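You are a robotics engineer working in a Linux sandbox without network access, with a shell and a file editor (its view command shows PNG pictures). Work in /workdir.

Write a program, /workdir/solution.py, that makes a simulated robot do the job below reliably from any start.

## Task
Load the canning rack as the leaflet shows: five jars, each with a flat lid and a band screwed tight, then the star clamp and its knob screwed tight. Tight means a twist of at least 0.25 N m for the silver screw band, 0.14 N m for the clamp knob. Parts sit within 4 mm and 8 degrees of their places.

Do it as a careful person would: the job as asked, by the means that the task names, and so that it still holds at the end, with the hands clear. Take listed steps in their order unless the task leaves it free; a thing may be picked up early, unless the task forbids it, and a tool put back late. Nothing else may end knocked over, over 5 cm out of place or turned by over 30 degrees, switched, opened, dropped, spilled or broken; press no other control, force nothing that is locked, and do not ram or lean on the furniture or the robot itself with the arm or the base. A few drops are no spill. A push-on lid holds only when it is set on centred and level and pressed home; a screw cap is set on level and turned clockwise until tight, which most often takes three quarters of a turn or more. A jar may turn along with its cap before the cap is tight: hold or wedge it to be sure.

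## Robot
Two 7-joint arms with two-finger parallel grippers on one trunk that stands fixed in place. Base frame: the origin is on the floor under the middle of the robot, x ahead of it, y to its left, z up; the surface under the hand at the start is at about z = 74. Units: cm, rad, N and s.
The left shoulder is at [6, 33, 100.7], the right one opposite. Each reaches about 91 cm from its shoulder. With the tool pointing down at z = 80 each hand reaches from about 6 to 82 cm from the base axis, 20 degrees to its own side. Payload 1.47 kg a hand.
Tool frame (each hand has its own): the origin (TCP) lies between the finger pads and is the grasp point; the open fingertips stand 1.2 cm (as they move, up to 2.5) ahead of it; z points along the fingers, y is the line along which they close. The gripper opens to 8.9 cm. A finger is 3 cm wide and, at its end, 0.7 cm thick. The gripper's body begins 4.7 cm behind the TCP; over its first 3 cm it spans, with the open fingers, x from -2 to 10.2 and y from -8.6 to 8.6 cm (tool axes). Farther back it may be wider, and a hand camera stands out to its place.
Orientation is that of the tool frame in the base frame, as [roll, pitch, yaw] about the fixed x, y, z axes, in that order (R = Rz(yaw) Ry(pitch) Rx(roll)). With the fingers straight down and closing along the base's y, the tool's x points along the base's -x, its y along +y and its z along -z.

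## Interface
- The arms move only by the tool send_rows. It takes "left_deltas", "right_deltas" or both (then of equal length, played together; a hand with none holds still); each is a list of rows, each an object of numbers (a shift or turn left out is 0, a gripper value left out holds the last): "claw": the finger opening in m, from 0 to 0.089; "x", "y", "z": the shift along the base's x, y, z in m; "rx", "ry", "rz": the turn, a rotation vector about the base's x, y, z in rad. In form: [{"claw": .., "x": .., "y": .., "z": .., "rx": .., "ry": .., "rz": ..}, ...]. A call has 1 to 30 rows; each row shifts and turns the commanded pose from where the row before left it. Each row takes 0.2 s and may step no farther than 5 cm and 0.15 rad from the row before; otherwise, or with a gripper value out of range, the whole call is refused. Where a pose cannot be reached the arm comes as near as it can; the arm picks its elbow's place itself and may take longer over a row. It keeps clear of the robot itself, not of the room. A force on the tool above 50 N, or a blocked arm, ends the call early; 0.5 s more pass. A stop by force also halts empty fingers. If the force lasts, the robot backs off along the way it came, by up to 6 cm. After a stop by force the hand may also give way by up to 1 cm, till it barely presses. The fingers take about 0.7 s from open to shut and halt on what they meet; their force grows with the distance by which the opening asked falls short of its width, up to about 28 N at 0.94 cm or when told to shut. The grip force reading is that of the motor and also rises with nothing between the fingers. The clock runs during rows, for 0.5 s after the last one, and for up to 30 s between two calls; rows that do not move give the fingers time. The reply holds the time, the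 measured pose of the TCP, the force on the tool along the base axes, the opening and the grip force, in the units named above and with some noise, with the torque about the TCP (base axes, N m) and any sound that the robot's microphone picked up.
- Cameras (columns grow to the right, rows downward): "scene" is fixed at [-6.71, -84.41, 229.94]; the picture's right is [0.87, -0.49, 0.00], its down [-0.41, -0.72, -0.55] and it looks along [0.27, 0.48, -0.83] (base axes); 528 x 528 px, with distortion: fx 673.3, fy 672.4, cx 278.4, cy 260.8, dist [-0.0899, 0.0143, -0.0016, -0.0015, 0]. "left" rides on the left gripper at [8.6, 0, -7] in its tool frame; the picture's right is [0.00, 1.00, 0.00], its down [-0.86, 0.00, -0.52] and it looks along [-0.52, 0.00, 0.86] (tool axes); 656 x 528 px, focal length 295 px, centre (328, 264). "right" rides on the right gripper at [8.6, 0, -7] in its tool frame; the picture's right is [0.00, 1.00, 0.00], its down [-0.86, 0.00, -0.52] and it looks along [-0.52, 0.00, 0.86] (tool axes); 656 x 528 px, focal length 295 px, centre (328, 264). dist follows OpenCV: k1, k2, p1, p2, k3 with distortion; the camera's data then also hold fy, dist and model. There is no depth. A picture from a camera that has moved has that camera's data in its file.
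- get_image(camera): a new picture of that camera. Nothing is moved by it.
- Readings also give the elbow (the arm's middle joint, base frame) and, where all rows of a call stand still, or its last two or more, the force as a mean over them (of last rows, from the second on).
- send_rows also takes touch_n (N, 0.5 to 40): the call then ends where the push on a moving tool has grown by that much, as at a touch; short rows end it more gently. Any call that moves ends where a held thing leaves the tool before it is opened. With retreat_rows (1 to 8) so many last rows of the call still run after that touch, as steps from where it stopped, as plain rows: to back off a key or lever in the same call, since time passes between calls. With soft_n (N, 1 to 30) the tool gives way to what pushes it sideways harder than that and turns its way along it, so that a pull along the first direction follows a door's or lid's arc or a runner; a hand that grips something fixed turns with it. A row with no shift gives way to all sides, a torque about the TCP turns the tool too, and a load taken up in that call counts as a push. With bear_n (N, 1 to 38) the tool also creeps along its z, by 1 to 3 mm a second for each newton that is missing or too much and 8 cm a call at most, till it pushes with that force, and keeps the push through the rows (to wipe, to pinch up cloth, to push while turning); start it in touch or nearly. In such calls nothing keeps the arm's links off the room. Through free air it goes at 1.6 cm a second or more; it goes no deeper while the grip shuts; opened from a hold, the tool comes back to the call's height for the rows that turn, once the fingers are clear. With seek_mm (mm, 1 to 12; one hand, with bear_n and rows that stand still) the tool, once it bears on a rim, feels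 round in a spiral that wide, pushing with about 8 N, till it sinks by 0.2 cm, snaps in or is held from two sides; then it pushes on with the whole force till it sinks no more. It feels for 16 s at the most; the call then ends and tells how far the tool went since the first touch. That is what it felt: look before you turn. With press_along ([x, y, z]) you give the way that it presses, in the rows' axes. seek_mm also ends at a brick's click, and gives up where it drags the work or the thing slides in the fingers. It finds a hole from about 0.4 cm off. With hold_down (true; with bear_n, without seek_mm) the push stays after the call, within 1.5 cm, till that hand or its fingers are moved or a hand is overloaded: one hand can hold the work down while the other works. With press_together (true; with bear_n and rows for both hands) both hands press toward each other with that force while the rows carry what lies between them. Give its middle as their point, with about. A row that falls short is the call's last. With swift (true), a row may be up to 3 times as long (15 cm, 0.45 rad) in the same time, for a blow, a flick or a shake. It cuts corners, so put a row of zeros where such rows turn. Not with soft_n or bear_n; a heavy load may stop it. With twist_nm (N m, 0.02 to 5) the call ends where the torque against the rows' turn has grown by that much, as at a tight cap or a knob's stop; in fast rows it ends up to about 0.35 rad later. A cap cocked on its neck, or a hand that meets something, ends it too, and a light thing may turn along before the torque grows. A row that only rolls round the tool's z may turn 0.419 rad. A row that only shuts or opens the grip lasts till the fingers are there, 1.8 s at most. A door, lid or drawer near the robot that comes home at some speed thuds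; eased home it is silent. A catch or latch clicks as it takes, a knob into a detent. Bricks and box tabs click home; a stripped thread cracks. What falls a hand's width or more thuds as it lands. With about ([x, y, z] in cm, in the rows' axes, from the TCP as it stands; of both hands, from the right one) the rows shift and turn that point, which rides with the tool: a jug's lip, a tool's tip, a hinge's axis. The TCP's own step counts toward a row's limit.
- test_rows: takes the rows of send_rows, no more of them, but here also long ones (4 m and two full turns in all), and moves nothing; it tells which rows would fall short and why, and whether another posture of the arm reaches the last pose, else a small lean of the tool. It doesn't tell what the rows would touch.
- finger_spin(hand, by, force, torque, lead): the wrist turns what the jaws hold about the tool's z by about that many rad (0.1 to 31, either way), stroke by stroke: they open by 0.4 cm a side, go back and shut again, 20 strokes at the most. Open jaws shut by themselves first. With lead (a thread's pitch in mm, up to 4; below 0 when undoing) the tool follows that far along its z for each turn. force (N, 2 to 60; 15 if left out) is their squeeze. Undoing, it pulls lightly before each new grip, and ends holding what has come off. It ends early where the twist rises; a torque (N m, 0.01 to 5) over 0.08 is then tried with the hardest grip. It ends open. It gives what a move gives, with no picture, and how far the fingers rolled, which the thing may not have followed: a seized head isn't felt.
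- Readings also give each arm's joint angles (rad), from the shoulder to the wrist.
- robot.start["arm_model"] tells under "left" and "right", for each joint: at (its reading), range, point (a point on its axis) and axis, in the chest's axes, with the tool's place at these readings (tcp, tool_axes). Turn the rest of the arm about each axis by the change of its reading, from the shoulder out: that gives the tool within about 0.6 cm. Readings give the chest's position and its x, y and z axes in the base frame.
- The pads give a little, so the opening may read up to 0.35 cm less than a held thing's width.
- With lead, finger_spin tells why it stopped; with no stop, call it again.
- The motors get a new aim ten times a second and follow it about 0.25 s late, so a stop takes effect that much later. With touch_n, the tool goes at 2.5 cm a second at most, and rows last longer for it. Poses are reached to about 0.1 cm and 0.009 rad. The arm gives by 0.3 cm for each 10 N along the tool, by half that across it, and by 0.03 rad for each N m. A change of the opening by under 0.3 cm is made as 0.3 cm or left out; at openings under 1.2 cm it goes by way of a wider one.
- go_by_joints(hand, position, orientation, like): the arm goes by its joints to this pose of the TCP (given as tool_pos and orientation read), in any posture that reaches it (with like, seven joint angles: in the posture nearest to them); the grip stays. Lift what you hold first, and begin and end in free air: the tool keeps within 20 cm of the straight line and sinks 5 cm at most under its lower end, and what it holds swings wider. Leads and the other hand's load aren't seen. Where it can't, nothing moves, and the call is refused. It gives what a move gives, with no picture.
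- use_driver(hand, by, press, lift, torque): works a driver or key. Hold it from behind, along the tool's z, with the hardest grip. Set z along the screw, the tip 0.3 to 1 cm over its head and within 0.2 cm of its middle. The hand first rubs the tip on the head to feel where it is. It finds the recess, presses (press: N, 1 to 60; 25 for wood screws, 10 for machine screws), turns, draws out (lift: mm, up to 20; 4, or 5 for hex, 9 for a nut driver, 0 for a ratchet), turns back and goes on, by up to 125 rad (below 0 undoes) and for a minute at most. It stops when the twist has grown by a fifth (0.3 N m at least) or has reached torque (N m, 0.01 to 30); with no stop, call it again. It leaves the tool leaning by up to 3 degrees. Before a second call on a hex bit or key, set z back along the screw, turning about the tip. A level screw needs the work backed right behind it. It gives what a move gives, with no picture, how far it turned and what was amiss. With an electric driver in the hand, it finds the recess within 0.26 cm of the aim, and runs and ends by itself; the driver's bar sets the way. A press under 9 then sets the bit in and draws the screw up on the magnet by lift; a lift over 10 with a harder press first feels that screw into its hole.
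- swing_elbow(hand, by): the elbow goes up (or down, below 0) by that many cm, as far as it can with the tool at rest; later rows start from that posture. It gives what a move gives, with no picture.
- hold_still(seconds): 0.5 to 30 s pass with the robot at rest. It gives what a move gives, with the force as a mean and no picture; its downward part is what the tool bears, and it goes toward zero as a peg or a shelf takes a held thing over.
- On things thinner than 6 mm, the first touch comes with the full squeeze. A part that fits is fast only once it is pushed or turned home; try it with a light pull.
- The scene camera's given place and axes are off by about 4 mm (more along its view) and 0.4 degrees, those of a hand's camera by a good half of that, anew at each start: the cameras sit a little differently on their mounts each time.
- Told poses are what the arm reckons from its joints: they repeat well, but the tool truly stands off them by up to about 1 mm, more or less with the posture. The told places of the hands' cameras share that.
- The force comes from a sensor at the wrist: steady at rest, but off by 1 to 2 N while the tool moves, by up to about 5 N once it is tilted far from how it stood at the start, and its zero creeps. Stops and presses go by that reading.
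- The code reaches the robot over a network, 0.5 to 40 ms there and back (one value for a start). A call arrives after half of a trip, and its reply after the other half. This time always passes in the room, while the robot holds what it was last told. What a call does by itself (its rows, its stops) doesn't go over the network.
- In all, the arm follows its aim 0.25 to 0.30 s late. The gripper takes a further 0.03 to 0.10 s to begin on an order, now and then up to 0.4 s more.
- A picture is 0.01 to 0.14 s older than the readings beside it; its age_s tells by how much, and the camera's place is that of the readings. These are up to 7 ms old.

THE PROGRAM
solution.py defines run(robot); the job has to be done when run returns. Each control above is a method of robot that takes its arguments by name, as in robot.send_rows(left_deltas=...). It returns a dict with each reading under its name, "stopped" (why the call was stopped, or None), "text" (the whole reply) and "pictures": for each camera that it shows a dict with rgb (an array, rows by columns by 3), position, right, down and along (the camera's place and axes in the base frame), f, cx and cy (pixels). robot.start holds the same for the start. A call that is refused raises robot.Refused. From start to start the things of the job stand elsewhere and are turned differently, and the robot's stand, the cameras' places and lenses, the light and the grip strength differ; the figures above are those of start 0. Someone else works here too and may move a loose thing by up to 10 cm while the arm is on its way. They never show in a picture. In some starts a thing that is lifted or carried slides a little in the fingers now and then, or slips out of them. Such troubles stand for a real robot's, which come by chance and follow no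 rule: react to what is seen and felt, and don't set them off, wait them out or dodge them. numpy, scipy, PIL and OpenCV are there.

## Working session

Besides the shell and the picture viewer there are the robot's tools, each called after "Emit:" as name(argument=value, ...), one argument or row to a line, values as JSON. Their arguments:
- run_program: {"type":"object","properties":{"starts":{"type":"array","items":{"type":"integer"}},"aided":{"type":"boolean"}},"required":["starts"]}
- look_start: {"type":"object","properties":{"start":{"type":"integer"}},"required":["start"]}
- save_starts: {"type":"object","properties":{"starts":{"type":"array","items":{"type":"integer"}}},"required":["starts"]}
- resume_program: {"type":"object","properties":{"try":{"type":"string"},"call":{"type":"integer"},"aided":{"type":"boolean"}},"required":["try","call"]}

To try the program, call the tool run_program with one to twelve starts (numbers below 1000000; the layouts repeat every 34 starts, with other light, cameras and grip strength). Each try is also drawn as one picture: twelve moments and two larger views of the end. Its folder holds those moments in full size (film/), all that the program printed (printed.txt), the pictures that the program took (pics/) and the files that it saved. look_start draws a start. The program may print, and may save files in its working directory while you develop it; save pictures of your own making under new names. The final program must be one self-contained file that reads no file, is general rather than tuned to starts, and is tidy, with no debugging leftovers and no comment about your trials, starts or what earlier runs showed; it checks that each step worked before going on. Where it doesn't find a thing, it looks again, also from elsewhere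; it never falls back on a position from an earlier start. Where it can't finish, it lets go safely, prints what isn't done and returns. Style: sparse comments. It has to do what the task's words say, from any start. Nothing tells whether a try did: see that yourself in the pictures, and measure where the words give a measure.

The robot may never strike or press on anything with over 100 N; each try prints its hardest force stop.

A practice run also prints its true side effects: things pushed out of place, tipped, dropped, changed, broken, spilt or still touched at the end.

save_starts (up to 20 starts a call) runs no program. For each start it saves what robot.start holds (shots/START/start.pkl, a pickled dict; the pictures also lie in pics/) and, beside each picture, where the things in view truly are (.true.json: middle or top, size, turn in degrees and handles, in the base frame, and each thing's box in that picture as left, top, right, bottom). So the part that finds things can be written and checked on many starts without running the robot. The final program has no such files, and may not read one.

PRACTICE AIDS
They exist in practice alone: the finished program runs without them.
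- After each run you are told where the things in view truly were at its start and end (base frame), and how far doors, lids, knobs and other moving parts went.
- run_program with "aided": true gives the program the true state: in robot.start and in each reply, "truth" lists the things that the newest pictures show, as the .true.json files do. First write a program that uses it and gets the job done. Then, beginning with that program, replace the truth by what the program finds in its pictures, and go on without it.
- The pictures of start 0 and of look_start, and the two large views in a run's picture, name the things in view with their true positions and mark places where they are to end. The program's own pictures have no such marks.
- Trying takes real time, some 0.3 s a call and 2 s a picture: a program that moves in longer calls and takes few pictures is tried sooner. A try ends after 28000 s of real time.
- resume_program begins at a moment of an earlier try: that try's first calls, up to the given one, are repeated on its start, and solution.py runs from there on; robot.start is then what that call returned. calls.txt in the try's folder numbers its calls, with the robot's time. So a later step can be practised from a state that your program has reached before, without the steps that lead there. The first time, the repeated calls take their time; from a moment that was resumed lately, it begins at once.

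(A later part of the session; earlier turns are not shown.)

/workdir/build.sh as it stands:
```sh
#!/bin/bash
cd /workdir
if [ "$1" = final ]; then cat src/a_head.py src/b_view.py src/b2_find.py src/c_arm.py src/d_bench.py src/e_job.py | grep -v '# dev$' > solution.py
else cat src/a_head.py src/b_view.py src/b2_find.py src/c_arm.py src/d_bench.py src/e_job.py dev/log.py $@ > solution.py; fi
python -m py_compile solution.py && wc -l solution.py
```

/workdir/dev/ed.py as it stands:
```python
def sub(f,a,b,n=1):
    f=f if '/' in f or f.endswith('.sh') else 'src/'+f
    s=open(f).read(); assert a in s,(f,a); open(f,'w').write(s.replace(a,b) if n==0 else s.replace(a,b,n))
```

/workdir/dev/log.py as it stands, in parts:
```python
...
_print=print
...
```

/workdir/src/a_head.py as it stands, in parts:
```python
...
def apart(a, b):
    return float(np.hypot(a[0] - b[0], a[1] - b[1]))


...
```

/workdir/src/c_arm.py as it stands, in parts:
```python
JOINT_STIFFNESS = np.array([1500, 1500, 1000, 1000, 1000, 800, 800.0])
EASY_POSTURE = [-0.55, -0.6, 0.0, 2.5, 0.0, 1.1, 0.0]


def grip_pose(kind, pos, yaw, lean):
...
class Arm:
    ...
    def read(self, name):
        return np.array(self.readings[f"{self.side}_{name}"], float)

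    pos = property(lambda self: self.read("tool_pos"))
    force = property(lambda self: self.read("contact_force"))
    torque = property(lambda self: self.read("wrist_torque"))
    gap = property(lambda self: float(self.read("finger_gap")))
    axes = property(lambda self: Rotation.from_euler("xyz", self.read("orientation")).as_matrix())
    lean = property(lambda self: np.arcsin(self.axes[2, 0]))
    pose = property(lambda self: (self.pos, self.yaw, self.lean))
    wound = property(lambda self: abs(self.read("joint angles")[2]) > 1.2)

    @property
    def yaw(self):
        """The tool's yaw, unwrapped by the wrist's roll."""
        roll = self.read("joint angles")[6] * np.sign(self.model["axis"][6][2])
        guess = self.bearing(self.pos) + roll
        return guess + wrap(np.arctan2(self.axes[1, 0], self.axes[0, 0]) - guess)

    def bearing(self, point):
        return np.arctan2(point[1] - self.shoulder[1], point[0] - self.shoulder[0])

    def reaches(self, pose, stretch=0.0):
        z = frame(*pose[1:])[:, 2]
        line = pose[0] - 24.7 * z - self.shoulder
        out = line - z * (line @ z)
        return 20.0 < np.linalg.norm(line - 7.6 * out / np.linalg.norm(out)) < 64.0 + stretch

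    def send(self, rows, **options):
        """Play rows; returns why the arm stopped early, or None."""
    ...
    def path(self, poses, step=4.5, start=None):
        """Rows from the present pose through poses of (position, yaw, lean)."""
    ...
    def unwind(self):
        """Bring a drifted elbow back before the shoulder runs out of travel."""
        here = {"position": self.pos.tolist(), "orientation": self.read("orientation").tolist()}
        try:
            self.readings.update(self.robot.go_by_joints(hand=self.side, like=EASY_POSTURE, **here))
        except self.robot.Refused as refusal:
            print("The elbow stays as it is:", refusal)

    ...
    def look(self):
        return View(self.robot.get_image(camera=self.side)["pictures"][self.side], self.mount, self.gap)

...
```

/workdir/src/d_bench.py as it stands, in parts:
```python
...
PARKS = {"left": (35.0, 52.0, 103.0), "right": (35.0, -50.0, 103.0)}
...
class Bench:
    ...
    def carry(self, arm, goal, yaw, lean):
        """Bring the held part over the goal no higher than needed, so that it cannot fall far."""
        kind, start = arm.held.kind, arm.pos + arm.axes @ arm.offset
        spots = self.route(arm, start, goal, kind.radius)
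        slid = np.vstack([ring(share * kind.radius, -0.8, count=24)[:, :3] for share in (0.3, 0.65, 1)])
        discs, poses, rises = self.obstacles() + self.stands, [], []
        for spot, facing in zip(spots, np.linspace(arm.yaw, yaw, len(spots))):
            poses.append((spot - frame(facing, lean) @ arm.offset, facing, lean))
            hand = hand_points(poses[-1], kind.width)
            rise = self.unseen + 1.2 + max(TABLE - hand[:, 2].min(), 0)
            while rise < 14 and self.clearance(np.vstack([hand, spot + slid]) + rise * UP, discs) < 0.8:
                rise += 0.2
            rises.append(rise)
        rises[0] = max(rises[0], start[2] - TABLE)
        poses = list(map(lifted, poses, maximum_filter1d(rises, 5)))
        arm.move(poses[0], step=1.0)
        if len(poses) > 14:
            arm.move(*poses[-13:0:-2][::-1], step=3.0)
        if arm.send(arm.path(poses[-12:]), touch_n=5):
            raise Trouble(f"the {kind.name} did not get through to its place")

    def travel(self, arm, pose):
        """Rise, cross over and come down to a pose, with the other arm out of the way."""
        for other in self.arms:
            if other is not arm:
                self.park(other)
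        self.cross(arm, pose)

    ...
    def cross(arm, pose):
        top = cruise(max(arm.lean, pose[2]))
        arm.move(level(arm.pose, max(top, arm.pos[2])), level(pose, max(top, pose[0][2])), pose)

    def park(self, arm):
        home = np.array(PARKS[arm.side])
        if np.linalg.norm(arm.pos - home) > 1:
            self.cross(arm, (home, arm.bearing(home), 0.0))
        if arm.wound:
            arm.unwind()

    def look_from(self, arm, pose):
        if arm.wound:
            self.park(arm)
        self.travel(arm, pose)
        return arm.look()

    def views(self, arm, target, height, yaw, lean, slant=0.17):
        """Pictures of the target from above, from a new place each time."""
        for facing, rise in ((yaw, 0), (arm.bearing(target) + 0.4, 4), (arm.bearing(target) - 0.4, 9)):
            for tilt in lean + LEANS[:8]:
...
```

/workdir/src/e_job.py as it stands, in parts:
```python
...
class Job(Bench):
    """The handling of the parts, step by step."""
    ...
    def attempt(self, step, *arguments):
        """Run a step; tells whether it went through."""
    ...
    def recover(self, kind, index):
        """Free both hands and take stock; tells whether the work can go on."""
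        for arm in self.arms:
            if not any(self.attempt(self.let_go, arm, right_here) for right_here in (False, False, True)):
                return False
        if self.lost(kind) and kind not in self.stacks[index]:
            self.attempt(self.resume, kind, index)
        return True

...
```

Emit:
resume_program(
  try="031_start231",
  call=529,
)

```text
start 231: the program ran to its end; ended at 1018 s after 5 calls; force stops 0; side effects: none; picture: runs/033_start231/film.png
truly, at the start (base frame, cm): round canning rack middle [58.3, 2.8, 79.6], turned -93.0 degrees; open strawberry jam jar middle [40.2, 18.7, 77.6], turned -68.0 degrees; flat gold lid middle [68.9, -17.1, 76.0], turned -94.0 degrees; open strawberry jam jar middle [41.5, 34.0, 77.6], turned 172.0 degrees; flat gold lid middle [68.2, -25.3, 76.0], turned -94.0 degrees; open strawberry jam jar middle [46.9, 52.4, 77.6], turned -3.0 degrees; flat gold lid middle [67.6, -33.5, 76.0], turned -94.0 degrees; open strawberry jam jar middle [53.6, 19.5, 77.6], turned -76.0 degrees; flat gold lid middle [60.8, -20.6, 76.0], turned -94.0 degrees; open strawberry jam jar middle [49.6, 29.9, 77.6], turned -88.0 degrees; flat gold lid middle [60.2, -28.8, 76.0], turned -94.0 degrees; blue star clamp middle [67.0, 38.5, 77.0], turned -51.0 degrees; silver screw band middle [40.4, -13.5, 74.7], turned -152.0 degrees; silver screw band middle [37.3, -1.1, 74.7], turned -13.0 degrees; silver screw band middle [49.2, -44.0, 74.7], turned 49.0 degrees; silver screw band middle [50.7, -18.4, 74.7], turned 95.0 degrees
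truly, at the end (base frame, cm): round canning rack middle [58.3, 2.8, 79.6], turned -93.0 degrees; open strawberry jam jar middle [60.3, -4.4, 78.3], turned -97.0 degrees; flat gold lid middle [60.9, 9.9, 81.8], turned -66.0 degrees; open strawberry jam jar middle [52.4, 7.6, 78.3], turned -23.0 degrees; open strawberry jam jar middle [65.8, 2.5, 78.3], turned -117.0 degrees; flat gold lid middle [65.9, 2.5, 81.8], turned -97.0 degrees; open strawberry jam jar middle [60.9, 9.9, 78.3], turned -136.0 degrees; flat gold lid middle [60.3, -4.4, 81.8], turned -71.0 degrees; blue star clamp middle [58.7, 2.8, 83.0], turned -93.0 degrees; silver screw band middle [60.9, 9.9, 81.5], turned -30.0 degrees; silver screw band middle [65.8, 2.5, 81.5], turned 87.0 degrees; silver screw band middle [60.3, -4.4, 81.5], turned -91.0 degrees; clamp knob middle [74.2, 0.3, 75.1], turned 55.0 degrees; leaflet middle [90.8, 8.3, 87.3], turned -86.0 degrees; lid board middle [64.3, -25.0, 74.9], turned -94.0 degrees; clamp rest middle [66.7, 38.2, 75.1], turned -87.0 degrees
1013.6 [73.76, 0.57, 82.63] [3.065, -1.513, -1.538, 0.944, -1.649, 1.403, 0.429] [35.59, 30.01, 102.5] None ['row 3 (row 3: joint 1 at its end (1 is at the shoulder); short by 2.5 cm and 0.0 rad)']
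1014.5 [73.77, 0.6, 82.63] [3.061, -1.487, -1.59, 0.948, -1.597, 1.375, 0.431] [35.51, 30.09, 103.11] None ['row 1']
1015.4 [73.76, 0.58, 82.65] [3.061, -1.487, -1.59, 0.948, -1.597, 1.375, 0.431] [35.51, 30.09, 103.11] None ['row 1']
1016.3 [73.76, 0.58, 82.65] [3.061, -1.487, -1.59, 0.948, -1.597, 1.375, 0.431] [35.51, 30.09, 103.11] None ['row 1']
1017.2 [73.75, 0.58, 82.65] [3.061, -1.513, -1.538, 0.949, -1.648, 1.401, 0.431] [35.6, 30.09, 102.61] None ['row 1']
 [35.1, -50.06, 102.97]
right_orientation: [3.138, 0.004, -0.53]
right_contact_force: [-0.3, 0.7, 0.5]
right_wrist_torque: [-0.08, -0.06, -0.01]
right_finger_gap: 6.48
right_finger_force: 0.0
right_joint angles: [-0.518, -0.48, -0.007, 2.314, -0.007, 1.311, 0.007]
right_elbow: [-1.69, -28.6, 129.1]
chest position: [-0.0, -0.0, 100.71]
chest axes: [[1.0, 0.0, 0.0], [0.0, 1.0, 0.0], [0.0, 0.0, 1.0]]
1018.0 [73.75, 0.83, 84.55] [3.063, -1.484, -1.529, 0.941, -1.632, 1.429, 0.433] [35.51, 30.1, 103.5] None ['row 1 (row 1: joint 1 at its end (1 is at the shoulder); short by 1.0 cm and 0.0 rad)']
```

```bash
cd /workdir && cat > dev/e12.py <<'E'
def run(robot):
    J=Job(robot); arm=J.arms[0]; rng=np.random.default_rng(int(robot.start['left_tool_pos'][0]*100)); data=[]
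    J.park(J.arms[1]); J.park(arm); arm.unwind()
    q=lambda:arm.read('joint angles')
    for k in range(36):
        while True:
            p=np.array([rng.uniform(30,70),rng.uniform(-15,68),rng.uniform(90,95)]); pose=(p,arm.bearing(p)+rng.uniform(-.3,.3),0.0)
            if arm.reaches(pose): break
        a=(q(),arm.pose); rows=arm.path([pose])+[{}]
        arm.send(rows); b=q(); data.append((a,rows,b,arm.pose))
        s='%d d%.0f b%.2f %s'%(k,apart(p,arm.shoulder),arm.bearing(p),b[:3].round(2))
        if k%2 and abs(b[2])>0.25:
            t=arm.readings['time']; e=arm.read('elbow')[2]; arm.readings.update(robot.swing_elbow(hand='left',by=15)); s+=' swing %s dz %.1f %.1fs err %.2f'%(q()[:3].round(2),arm.read('elbow')[2]-e,arm.readings['time']-t,np.linalg.norm(arm.pos-p))
        if arm.wound:
            try: J.cross(arm,(np.array(PARKS['left']),0.58,0.0))
            except Trouble as e: s+=' T'
            arm.unwind(); s+=' unwound %s'%q()[:3].round(2)
        _print(s)
    pickle.dump((data,arm.model,robot.start['chest position']),open('moves.pkl','wb'))
E
./build.sh dev/e12.py
```

```text
1314 solution.py
```

Emit:
run_program(
  starts=[3,4],
  aided=true,
)

```text
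start 3: the program ran to its end; ended at 105 s after 50 calls; force stops 0; side effects: none; picture: runs/034_start3/film.png
truly, at the start (base frame, cm): round canning rack middle [65.5, 10.0, 79.6], turned -90.0 degrees; open strawberry jam jar middle [48.3, 9.3, 77.6], turned -148.0 degrees; flat gold lid middle [72.9, -9.9, 76.0], turned -89.0 degrees; open strawberry jam jar middle [52.2, 38.5, 77.6], turned 148.0 degrees; flat gold lid middle [73.0, -18.1, 76.0], turned -89.0 degrees; open strawberry jam jar middle [53.2, 54.9, 77.6], turned -162.0 degrees; flat gold lid middle [73.1, -26.3, 76.0], turned -89.0 degrees; open strawberry jam jar middle [50.9, 27.1, 77.6], turned -112.0 degrees; flat gold lid middle [65.1, -14.1, 76.0], turned -89.0 degrees; open strawberry jam jar middle [60.9, 42.3, 77.6], turned -90.0 degrees; flat gold lid middle [65.2, -22.3, 76.0], turned -89.0 degrees; blue star clamp middle [76.5, 43.6, 77.0], turned -31.0 degrees; silver screw band middle [48.1, -7.8, 74.7], turned -8.0 degrees; silver screw band middle [54.9, -31.1, 74.7], turned 86.0 degrees; silver screw band middle [54.8, -16.9, 74.7], turned -98.0 degrees; silver screw band middle [83.1, 1.3, 74.7], turned -31.0 degrees
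truly, at the end (base frame, cm): round canning rack middle [65.5, 10.0, 79.6], turned -90.0 degrees; open strawberry jam jar middle [48.3, 9.3, 77.6], turned -148.0 degrees; flat gold lid middle [72.9, -9.9, 76.0], turned -89.0 degrees; open strawberry jam jar middle [52.2, 38.5, 77.6], turned 148.0 degrees; flat gold lid middle [73.0, -18.1, 76.0], turned -89.0 degrees; open strawberry jam jar middle [53.2, 54.9, 77.6], turned -162.0 degrees; flat gold lid middle [73.1, -26.3, 76.0], turned -89.0 degrees; open strawberry jam jar middle [50.9, 27.1, 77.6], turned -112.0 degrees; flat gold lid middle [65.1, -14.1, 76.0], turned -89.0 degrees; open strawberry jam jar middle [60.9, 42.3, 77.6], turned -90.0 degrees; flat gold lid middle [65.2, -22.3, 76.0], turned -89.0 degrees; blue star clamp middle [76.5, 43.6, 77.0], turned -31.0 degrees; silver screw band middle [48.1, -7.8, 74.7], turned -8.0 degrees; silver screw band middle [54.9, -31.1, 74.7], turned 86.0 degrees; silver screw band middle [54.8, -16.9, 74.7], turned -98.0 degrees; silver screw band middle [83.1, 1.3, 74.7], turned -31.0 degrees
0 d48 b0.40 [-0.45  0.06  0.05]
1 d58 b0.53 [-0.51  0.43 -0.02]
2 d58 b0.05 [-0.14  0.4   0.11]
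3 d57 b0.23 [-0.28  0.37  0.05]
4 d63 b-0.81 [0.44 0.65 0.54]
5 d47 b-0.45 [0.   0.04 0.45] swing [0.   0.04 0.45] dz 0.0 0.9s err 0.07
6 d38 b-0.15 [-0.13 -0.26  0.27]
7 d46 b0.26 [-0.36  0.03  0.1 ]
8 d47 b0.03 [-0.24  0.06  0.22]
9 d30 b-0.06 [-0.21 -0.53  0.26] swing [-0.21 -0.53  0.26] dz 0.0 0.9s err 0.10
10 d43 b-0.88 [ 0.15 -0.12  0.71]
11 d27 b-0.36 [ 0.05 -0.7   0.29] swing [ 0.25 -0.68  0.11] dz 0.5 1.0s err 0.05
12 d42 b0.24 [-0.07 -0.11 -0.17]
13 d49 b0.42 [-0.17  0.11 -0.26] swing [-0.17  0.11 -0.26] dz 0.0 0.8s err 0.09
14 d37 b0.67 [-0.3  -0.35 -0.35]
15 d63 b0.47 [-0.28  0.63 -0.26] swing [-0.28  0.63 -0.26] dz 0.0 0.9s err 0.06
16 d40 b0.69 [-0.29 -0.22 -0.38]
17 d41 b-0.21 [ 0.15 -0.13  0.06]
18 d41 b-0.11 [ 0.1  -0.17  0.  ]
19 d66 b0.27 [-0.17  0.72 -0.16]
20 d64 b-0.80 [0.64 0.63 0.23]
21 d49 b0.16 [ 0.01  0.12 -0.18]
22 d36 b0.51 [-0.14 -0.37 -0.34]
23 d60 b0.45 [-0.19  0.51 -0.33] swing [-0.18  0.51 -0.33] dz 0.0 0.9s err 0.02
24 d58 b-0.17 [ 0.22  0.4  -0.06]
25 d62 b0.22 [-0.06  0.55 -0.22]
26 d51 b0.61 [-0.22  0.21 -0.42]
27 d52 b-0.87 [0.55 0.23 0.34] swing [0.55 0.23 0.34] dz 0.0 0.9s err 0.10
28 d62 b-0.39 [0.35 0.55 0.05]
29 d61 b-0.46 [0.38 0.52 0.1 ]
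30 d68 b-0.48 [0.43 0.86 0.11]
31 d47 b0.71 [-0.26  0.09 -0.46] swing [-0.26  0.09 -0.46] dz 0.0 0.9s err 0.18
32 d27 b-0.40 [ 0.37 -0.72  0.03]
33 d32 b0.41 [-0.1  -0.48 -0.3 ] swing [-0.1  -0.49 -0.29] dz 0.0 0.9s err 0.12
34 d49 b0.28 [ 0.02  0.11 -0.31]
35 d29 b-0.36 [ 0.3  -0.61  0.05]

start 4: the program ran to its end; ended at 122 s after 49 calls; force stops 0; side effects: none; picture: runs/034_start4/film.png
truly, at the start (base frame, cm): round canning rack middle [51.7, 8.4, 79.6], turned -89.0 degrees; open strawberry jam jar middle [43.3, 25.2, 77.6], turned 156.0 degrees; flat gold lid middle [68.4, -9.5, 76.0], turned -86.0 degrees; open strawberry jam jar middle [45.4, 37.1, 77.6], turned -71.0 degrees; flat gold lid middle [68.9, -17.6, 76.0], turned -86.0 degrees; open strawberry jam jar middle [39.2, 61.3, 77.6], turned 140.0 degrees; flat gold lid middle [69.5, -25.8, 76.0], turned -86.0 degrees; open strawberry jam jar middle [75.8, 20.6, 77.6], turned -174.0 degrees; flat gold lid middle [60.9, -14.1, 76.0], turned -86.0 degrees; open strawberry jam jar middle [45.2, 46.9, 77.6], turned 144.0 degrees; flat gold lid middle [61.4, -22.2, 76.0], turned -86.0 degrees; blue star clamp middle [66.8, 40.2, 77.0], turned -89.0 degrees; silver screw band middle [48.2, -11.5, 74.7], turned -100.0 degrees; silver screw band middle [59.3, -36.6, 74.7], turned -149.0 degrees; silver screw band middle [49.6, -28.2, 74.7], turned 13.0 degrees; silver screw band middle [51.0, -20.2, 74.7], turned -85.0 degrees
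truly, at the end (base frame, cm): round canning rack middle [51.7, 8.4, 79.6], turned -89.0 degrees; open strawberry jam jar middle [43.3, 25.2, 77.6], turned 156.0 degrees; flat gold lid middle [68.4, -9.5, 76.0], turned -86.0 degrees; open strawberry jam jar middle [45.4, 37.1, 77.6], turned -71.0 degrees; flat gold lid middle [68.9, -17.6, 76.0], turned -86.0 degrees; open strawberry jam jar middle [39.2, 61.3, 77.6], turned 140.0 degrees; flat gold lid middle [69.5, -25.8, 76.0], turned -86.0 degrees; open strawberry jam jar middle [75.8, 20.6, 77.6], turned -174.0 degrees; flat gold lid middle [60.9, -14.1, 76.0], turned -86.0 degrees; open strawberry jam jar middle [45.2, 46.9, 77.6], turned 144.0 degrees; flat gold lid middle [61.4, -22.2, 76.0], turned -86.0 degrees; blue star clamp middle [66.8, 40.2, 77.0], turned -89.0 degrees; silver screw band middle [48.2, -11.5, 74.7], turned -100.0 degrees; silver screw band middle [59.3, -36.6, 74.7], turned -149.0 degrees; silver screw band middle [49.6, -28.2, 74.7], turned 13.0 degrees; silver screw band middle [51.0, -20.2, 74.7], turned -85.0 degrees
0 d41 b-0.24 [-0.14 -0.18  0.36]
1 d49 b-0.72 [0.12 0.1  0.61] swing [0.12 0.1  0.61] dz 0.0 0.9s err 0.13
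2 d57 b-0.32 [-0.04  0.38  0.43]
3 d42 b0.73 [-0.61 -0.09 -0.12]
4 d34 b0.25 [-0.4  -0.42  0.14]
5 d60 b-0.39 [0.05 0.52 0.44] swing [0.37 0.48 0.03] dz 0.4 1.2s err 0.12
6 d32 b-0.60 [ 0.46 -0.44  0.13]
7 d59 b-0.34 [0.31 0.47 0.04]
8 d59 b-0.65 [0.55 0.44 0.12]
9 d44 b-0.00 [ 0.17 -0.07 -0.17]
10 d66 b-0.77 [0.67 0.75 0.16]
11 d38 b-0.81 [ 0.64 -0.22  0.17]
12 d52 b-0.93 [0.7  0.19 0.25]
13 d46 b0.43 [-0.04  0.03 -0.4 ] swing [-0.04  0.03 -0.4 ] dz 0.0 0.9s err 0.07
14 d45 b0.87 [-0.26 -0.04 -0.61]
15 d51 b-0.97 [0.71 0.18 0.28] swing [0.7  0.18 0.28] dz 0.0 0.9s err 0.20
16 d50 b0.38 [ 0.02  0.14 -0.42]
17 d44 b0.18 [ 0.13 -0.06 -0.31] swing [ 0.13 -0.06 -0.31] dz 0.0 0.9s err 0.06
18 d34 b-0.77 [ 0.66 -0.43  0.1 ]
19 d57 b-0.37 [ 0.42  0.35 -0.06]
20 d61 b0.11 [ 0.11  0.5  -0.29]
21 d69 b-0.67 [0.64 0.94 0.05]
22 d49 b0.54 [-0.01  0.16 -0.55]
23 d54 b-0.69 [0.67 0.26 0.02]
24 d32 b-0.33 [ 0.47 -0.42 -0.13]
25 d63 b0.47 [-0.11  0.65 -0.53] swing [-0.2   0.62 -0.39] dz 0.5 1.1s err 0.05
26 d27 b-0.30 [ 0.27 -0.7   0.03]
27 d58 b0.32 [-0.08  0.44 -0.29] swing [-0.08  0.44 -0.29] dz 0.0 0.8s err 0.10
28 d68 b-0.62 [0.54 0.81 0.16]
29 d40 b-0.25 [ 0.26 -0.17 -0.01]
30 d61 b-0.22 [ 0.26  0.51 -0.05]
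31 d52 b0.50 [-0.15  0.21 -0.38] swing [-0.15  0.21 -0.38] dz 0.0 0.9s err 0.06
32 d44 b-0.11 [ 0.18 -0.03 -0.07]
33 d43 b0.25 [-0.01 -0.09 -0.23]
34 d53 b-1.00 [0.69 0.26 0.34]
35 d61 b-0.17 [ 0.2   0.52 -0.04]
```

```bash
cd /workdir && python - <<'E'
import sys; sys.path.insert(0,'dev')
from ed import sub
sub('c_arm.py','''    wound = property(lambda self: abs(self.read("joint angles")[2]) > 1.2)
''','''    drift = property(lambda self: abs(self.read("joint angles")[2]))  # how far the elbow has swung aside
''')
sub('d_bench.py','''            self.cross(arm, (home, arm.bearing(home), 0.0))
        if arm.wound:
            arm.unwind()

    def look_from(self, arm, pose):
        if arm.wound:
            self.park(arm)
        self.travel(arm, pose)
        return arm.look()
''','''            self.cross(arm, (home, arm.bearing(home), 0.0))
            if arm.drift > 0.3:
                arm.unwind()

    def look_from(self, arm, pose):
        for _ in range(2):
            if arm.drift > MAX_DRIFT:
                self.park(arm)
            self.travel(arm, pose)
            if arm.drift <= MAX_DRIFT:
                break
        return arm.look()
''')
sub('c_arm.py','''EASY_POSTURE = [-0.55, -0.6, 0.0, 2.5, 0.0, 1.1, 0.0]
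''','''EASY_POSTURE = [-0.55, -0.6, 0.0, 2.5, 0.0, 1.1, 0.0]
MAX_DRIFT = 1.1
''')
sub('d_bench.py','''        if arm.send(arm.path(poses[-12:]), touch_n=5):
''','''        if arm.send(arm.path(poses[-12:]), touch_n=5) or apart(arm.pos, poses[-1][0]) > 0.6:
''')
sub('e_job.py','''            if not any(self.attempt(self.let_go, arm, right_here) for right_here in (False, False, True)):
                return False
''','''            clear = any(self.attempt(self.let_go, arm, right_here) for right_here in (False, False, True))
            if not clear and (arm.held or not self.attempt(self.park, arm)):
                return False
''')
E
grep -n "wound" src/*.py dev/plan.py; ./build.sh
```

```text
1300 solution.py
```

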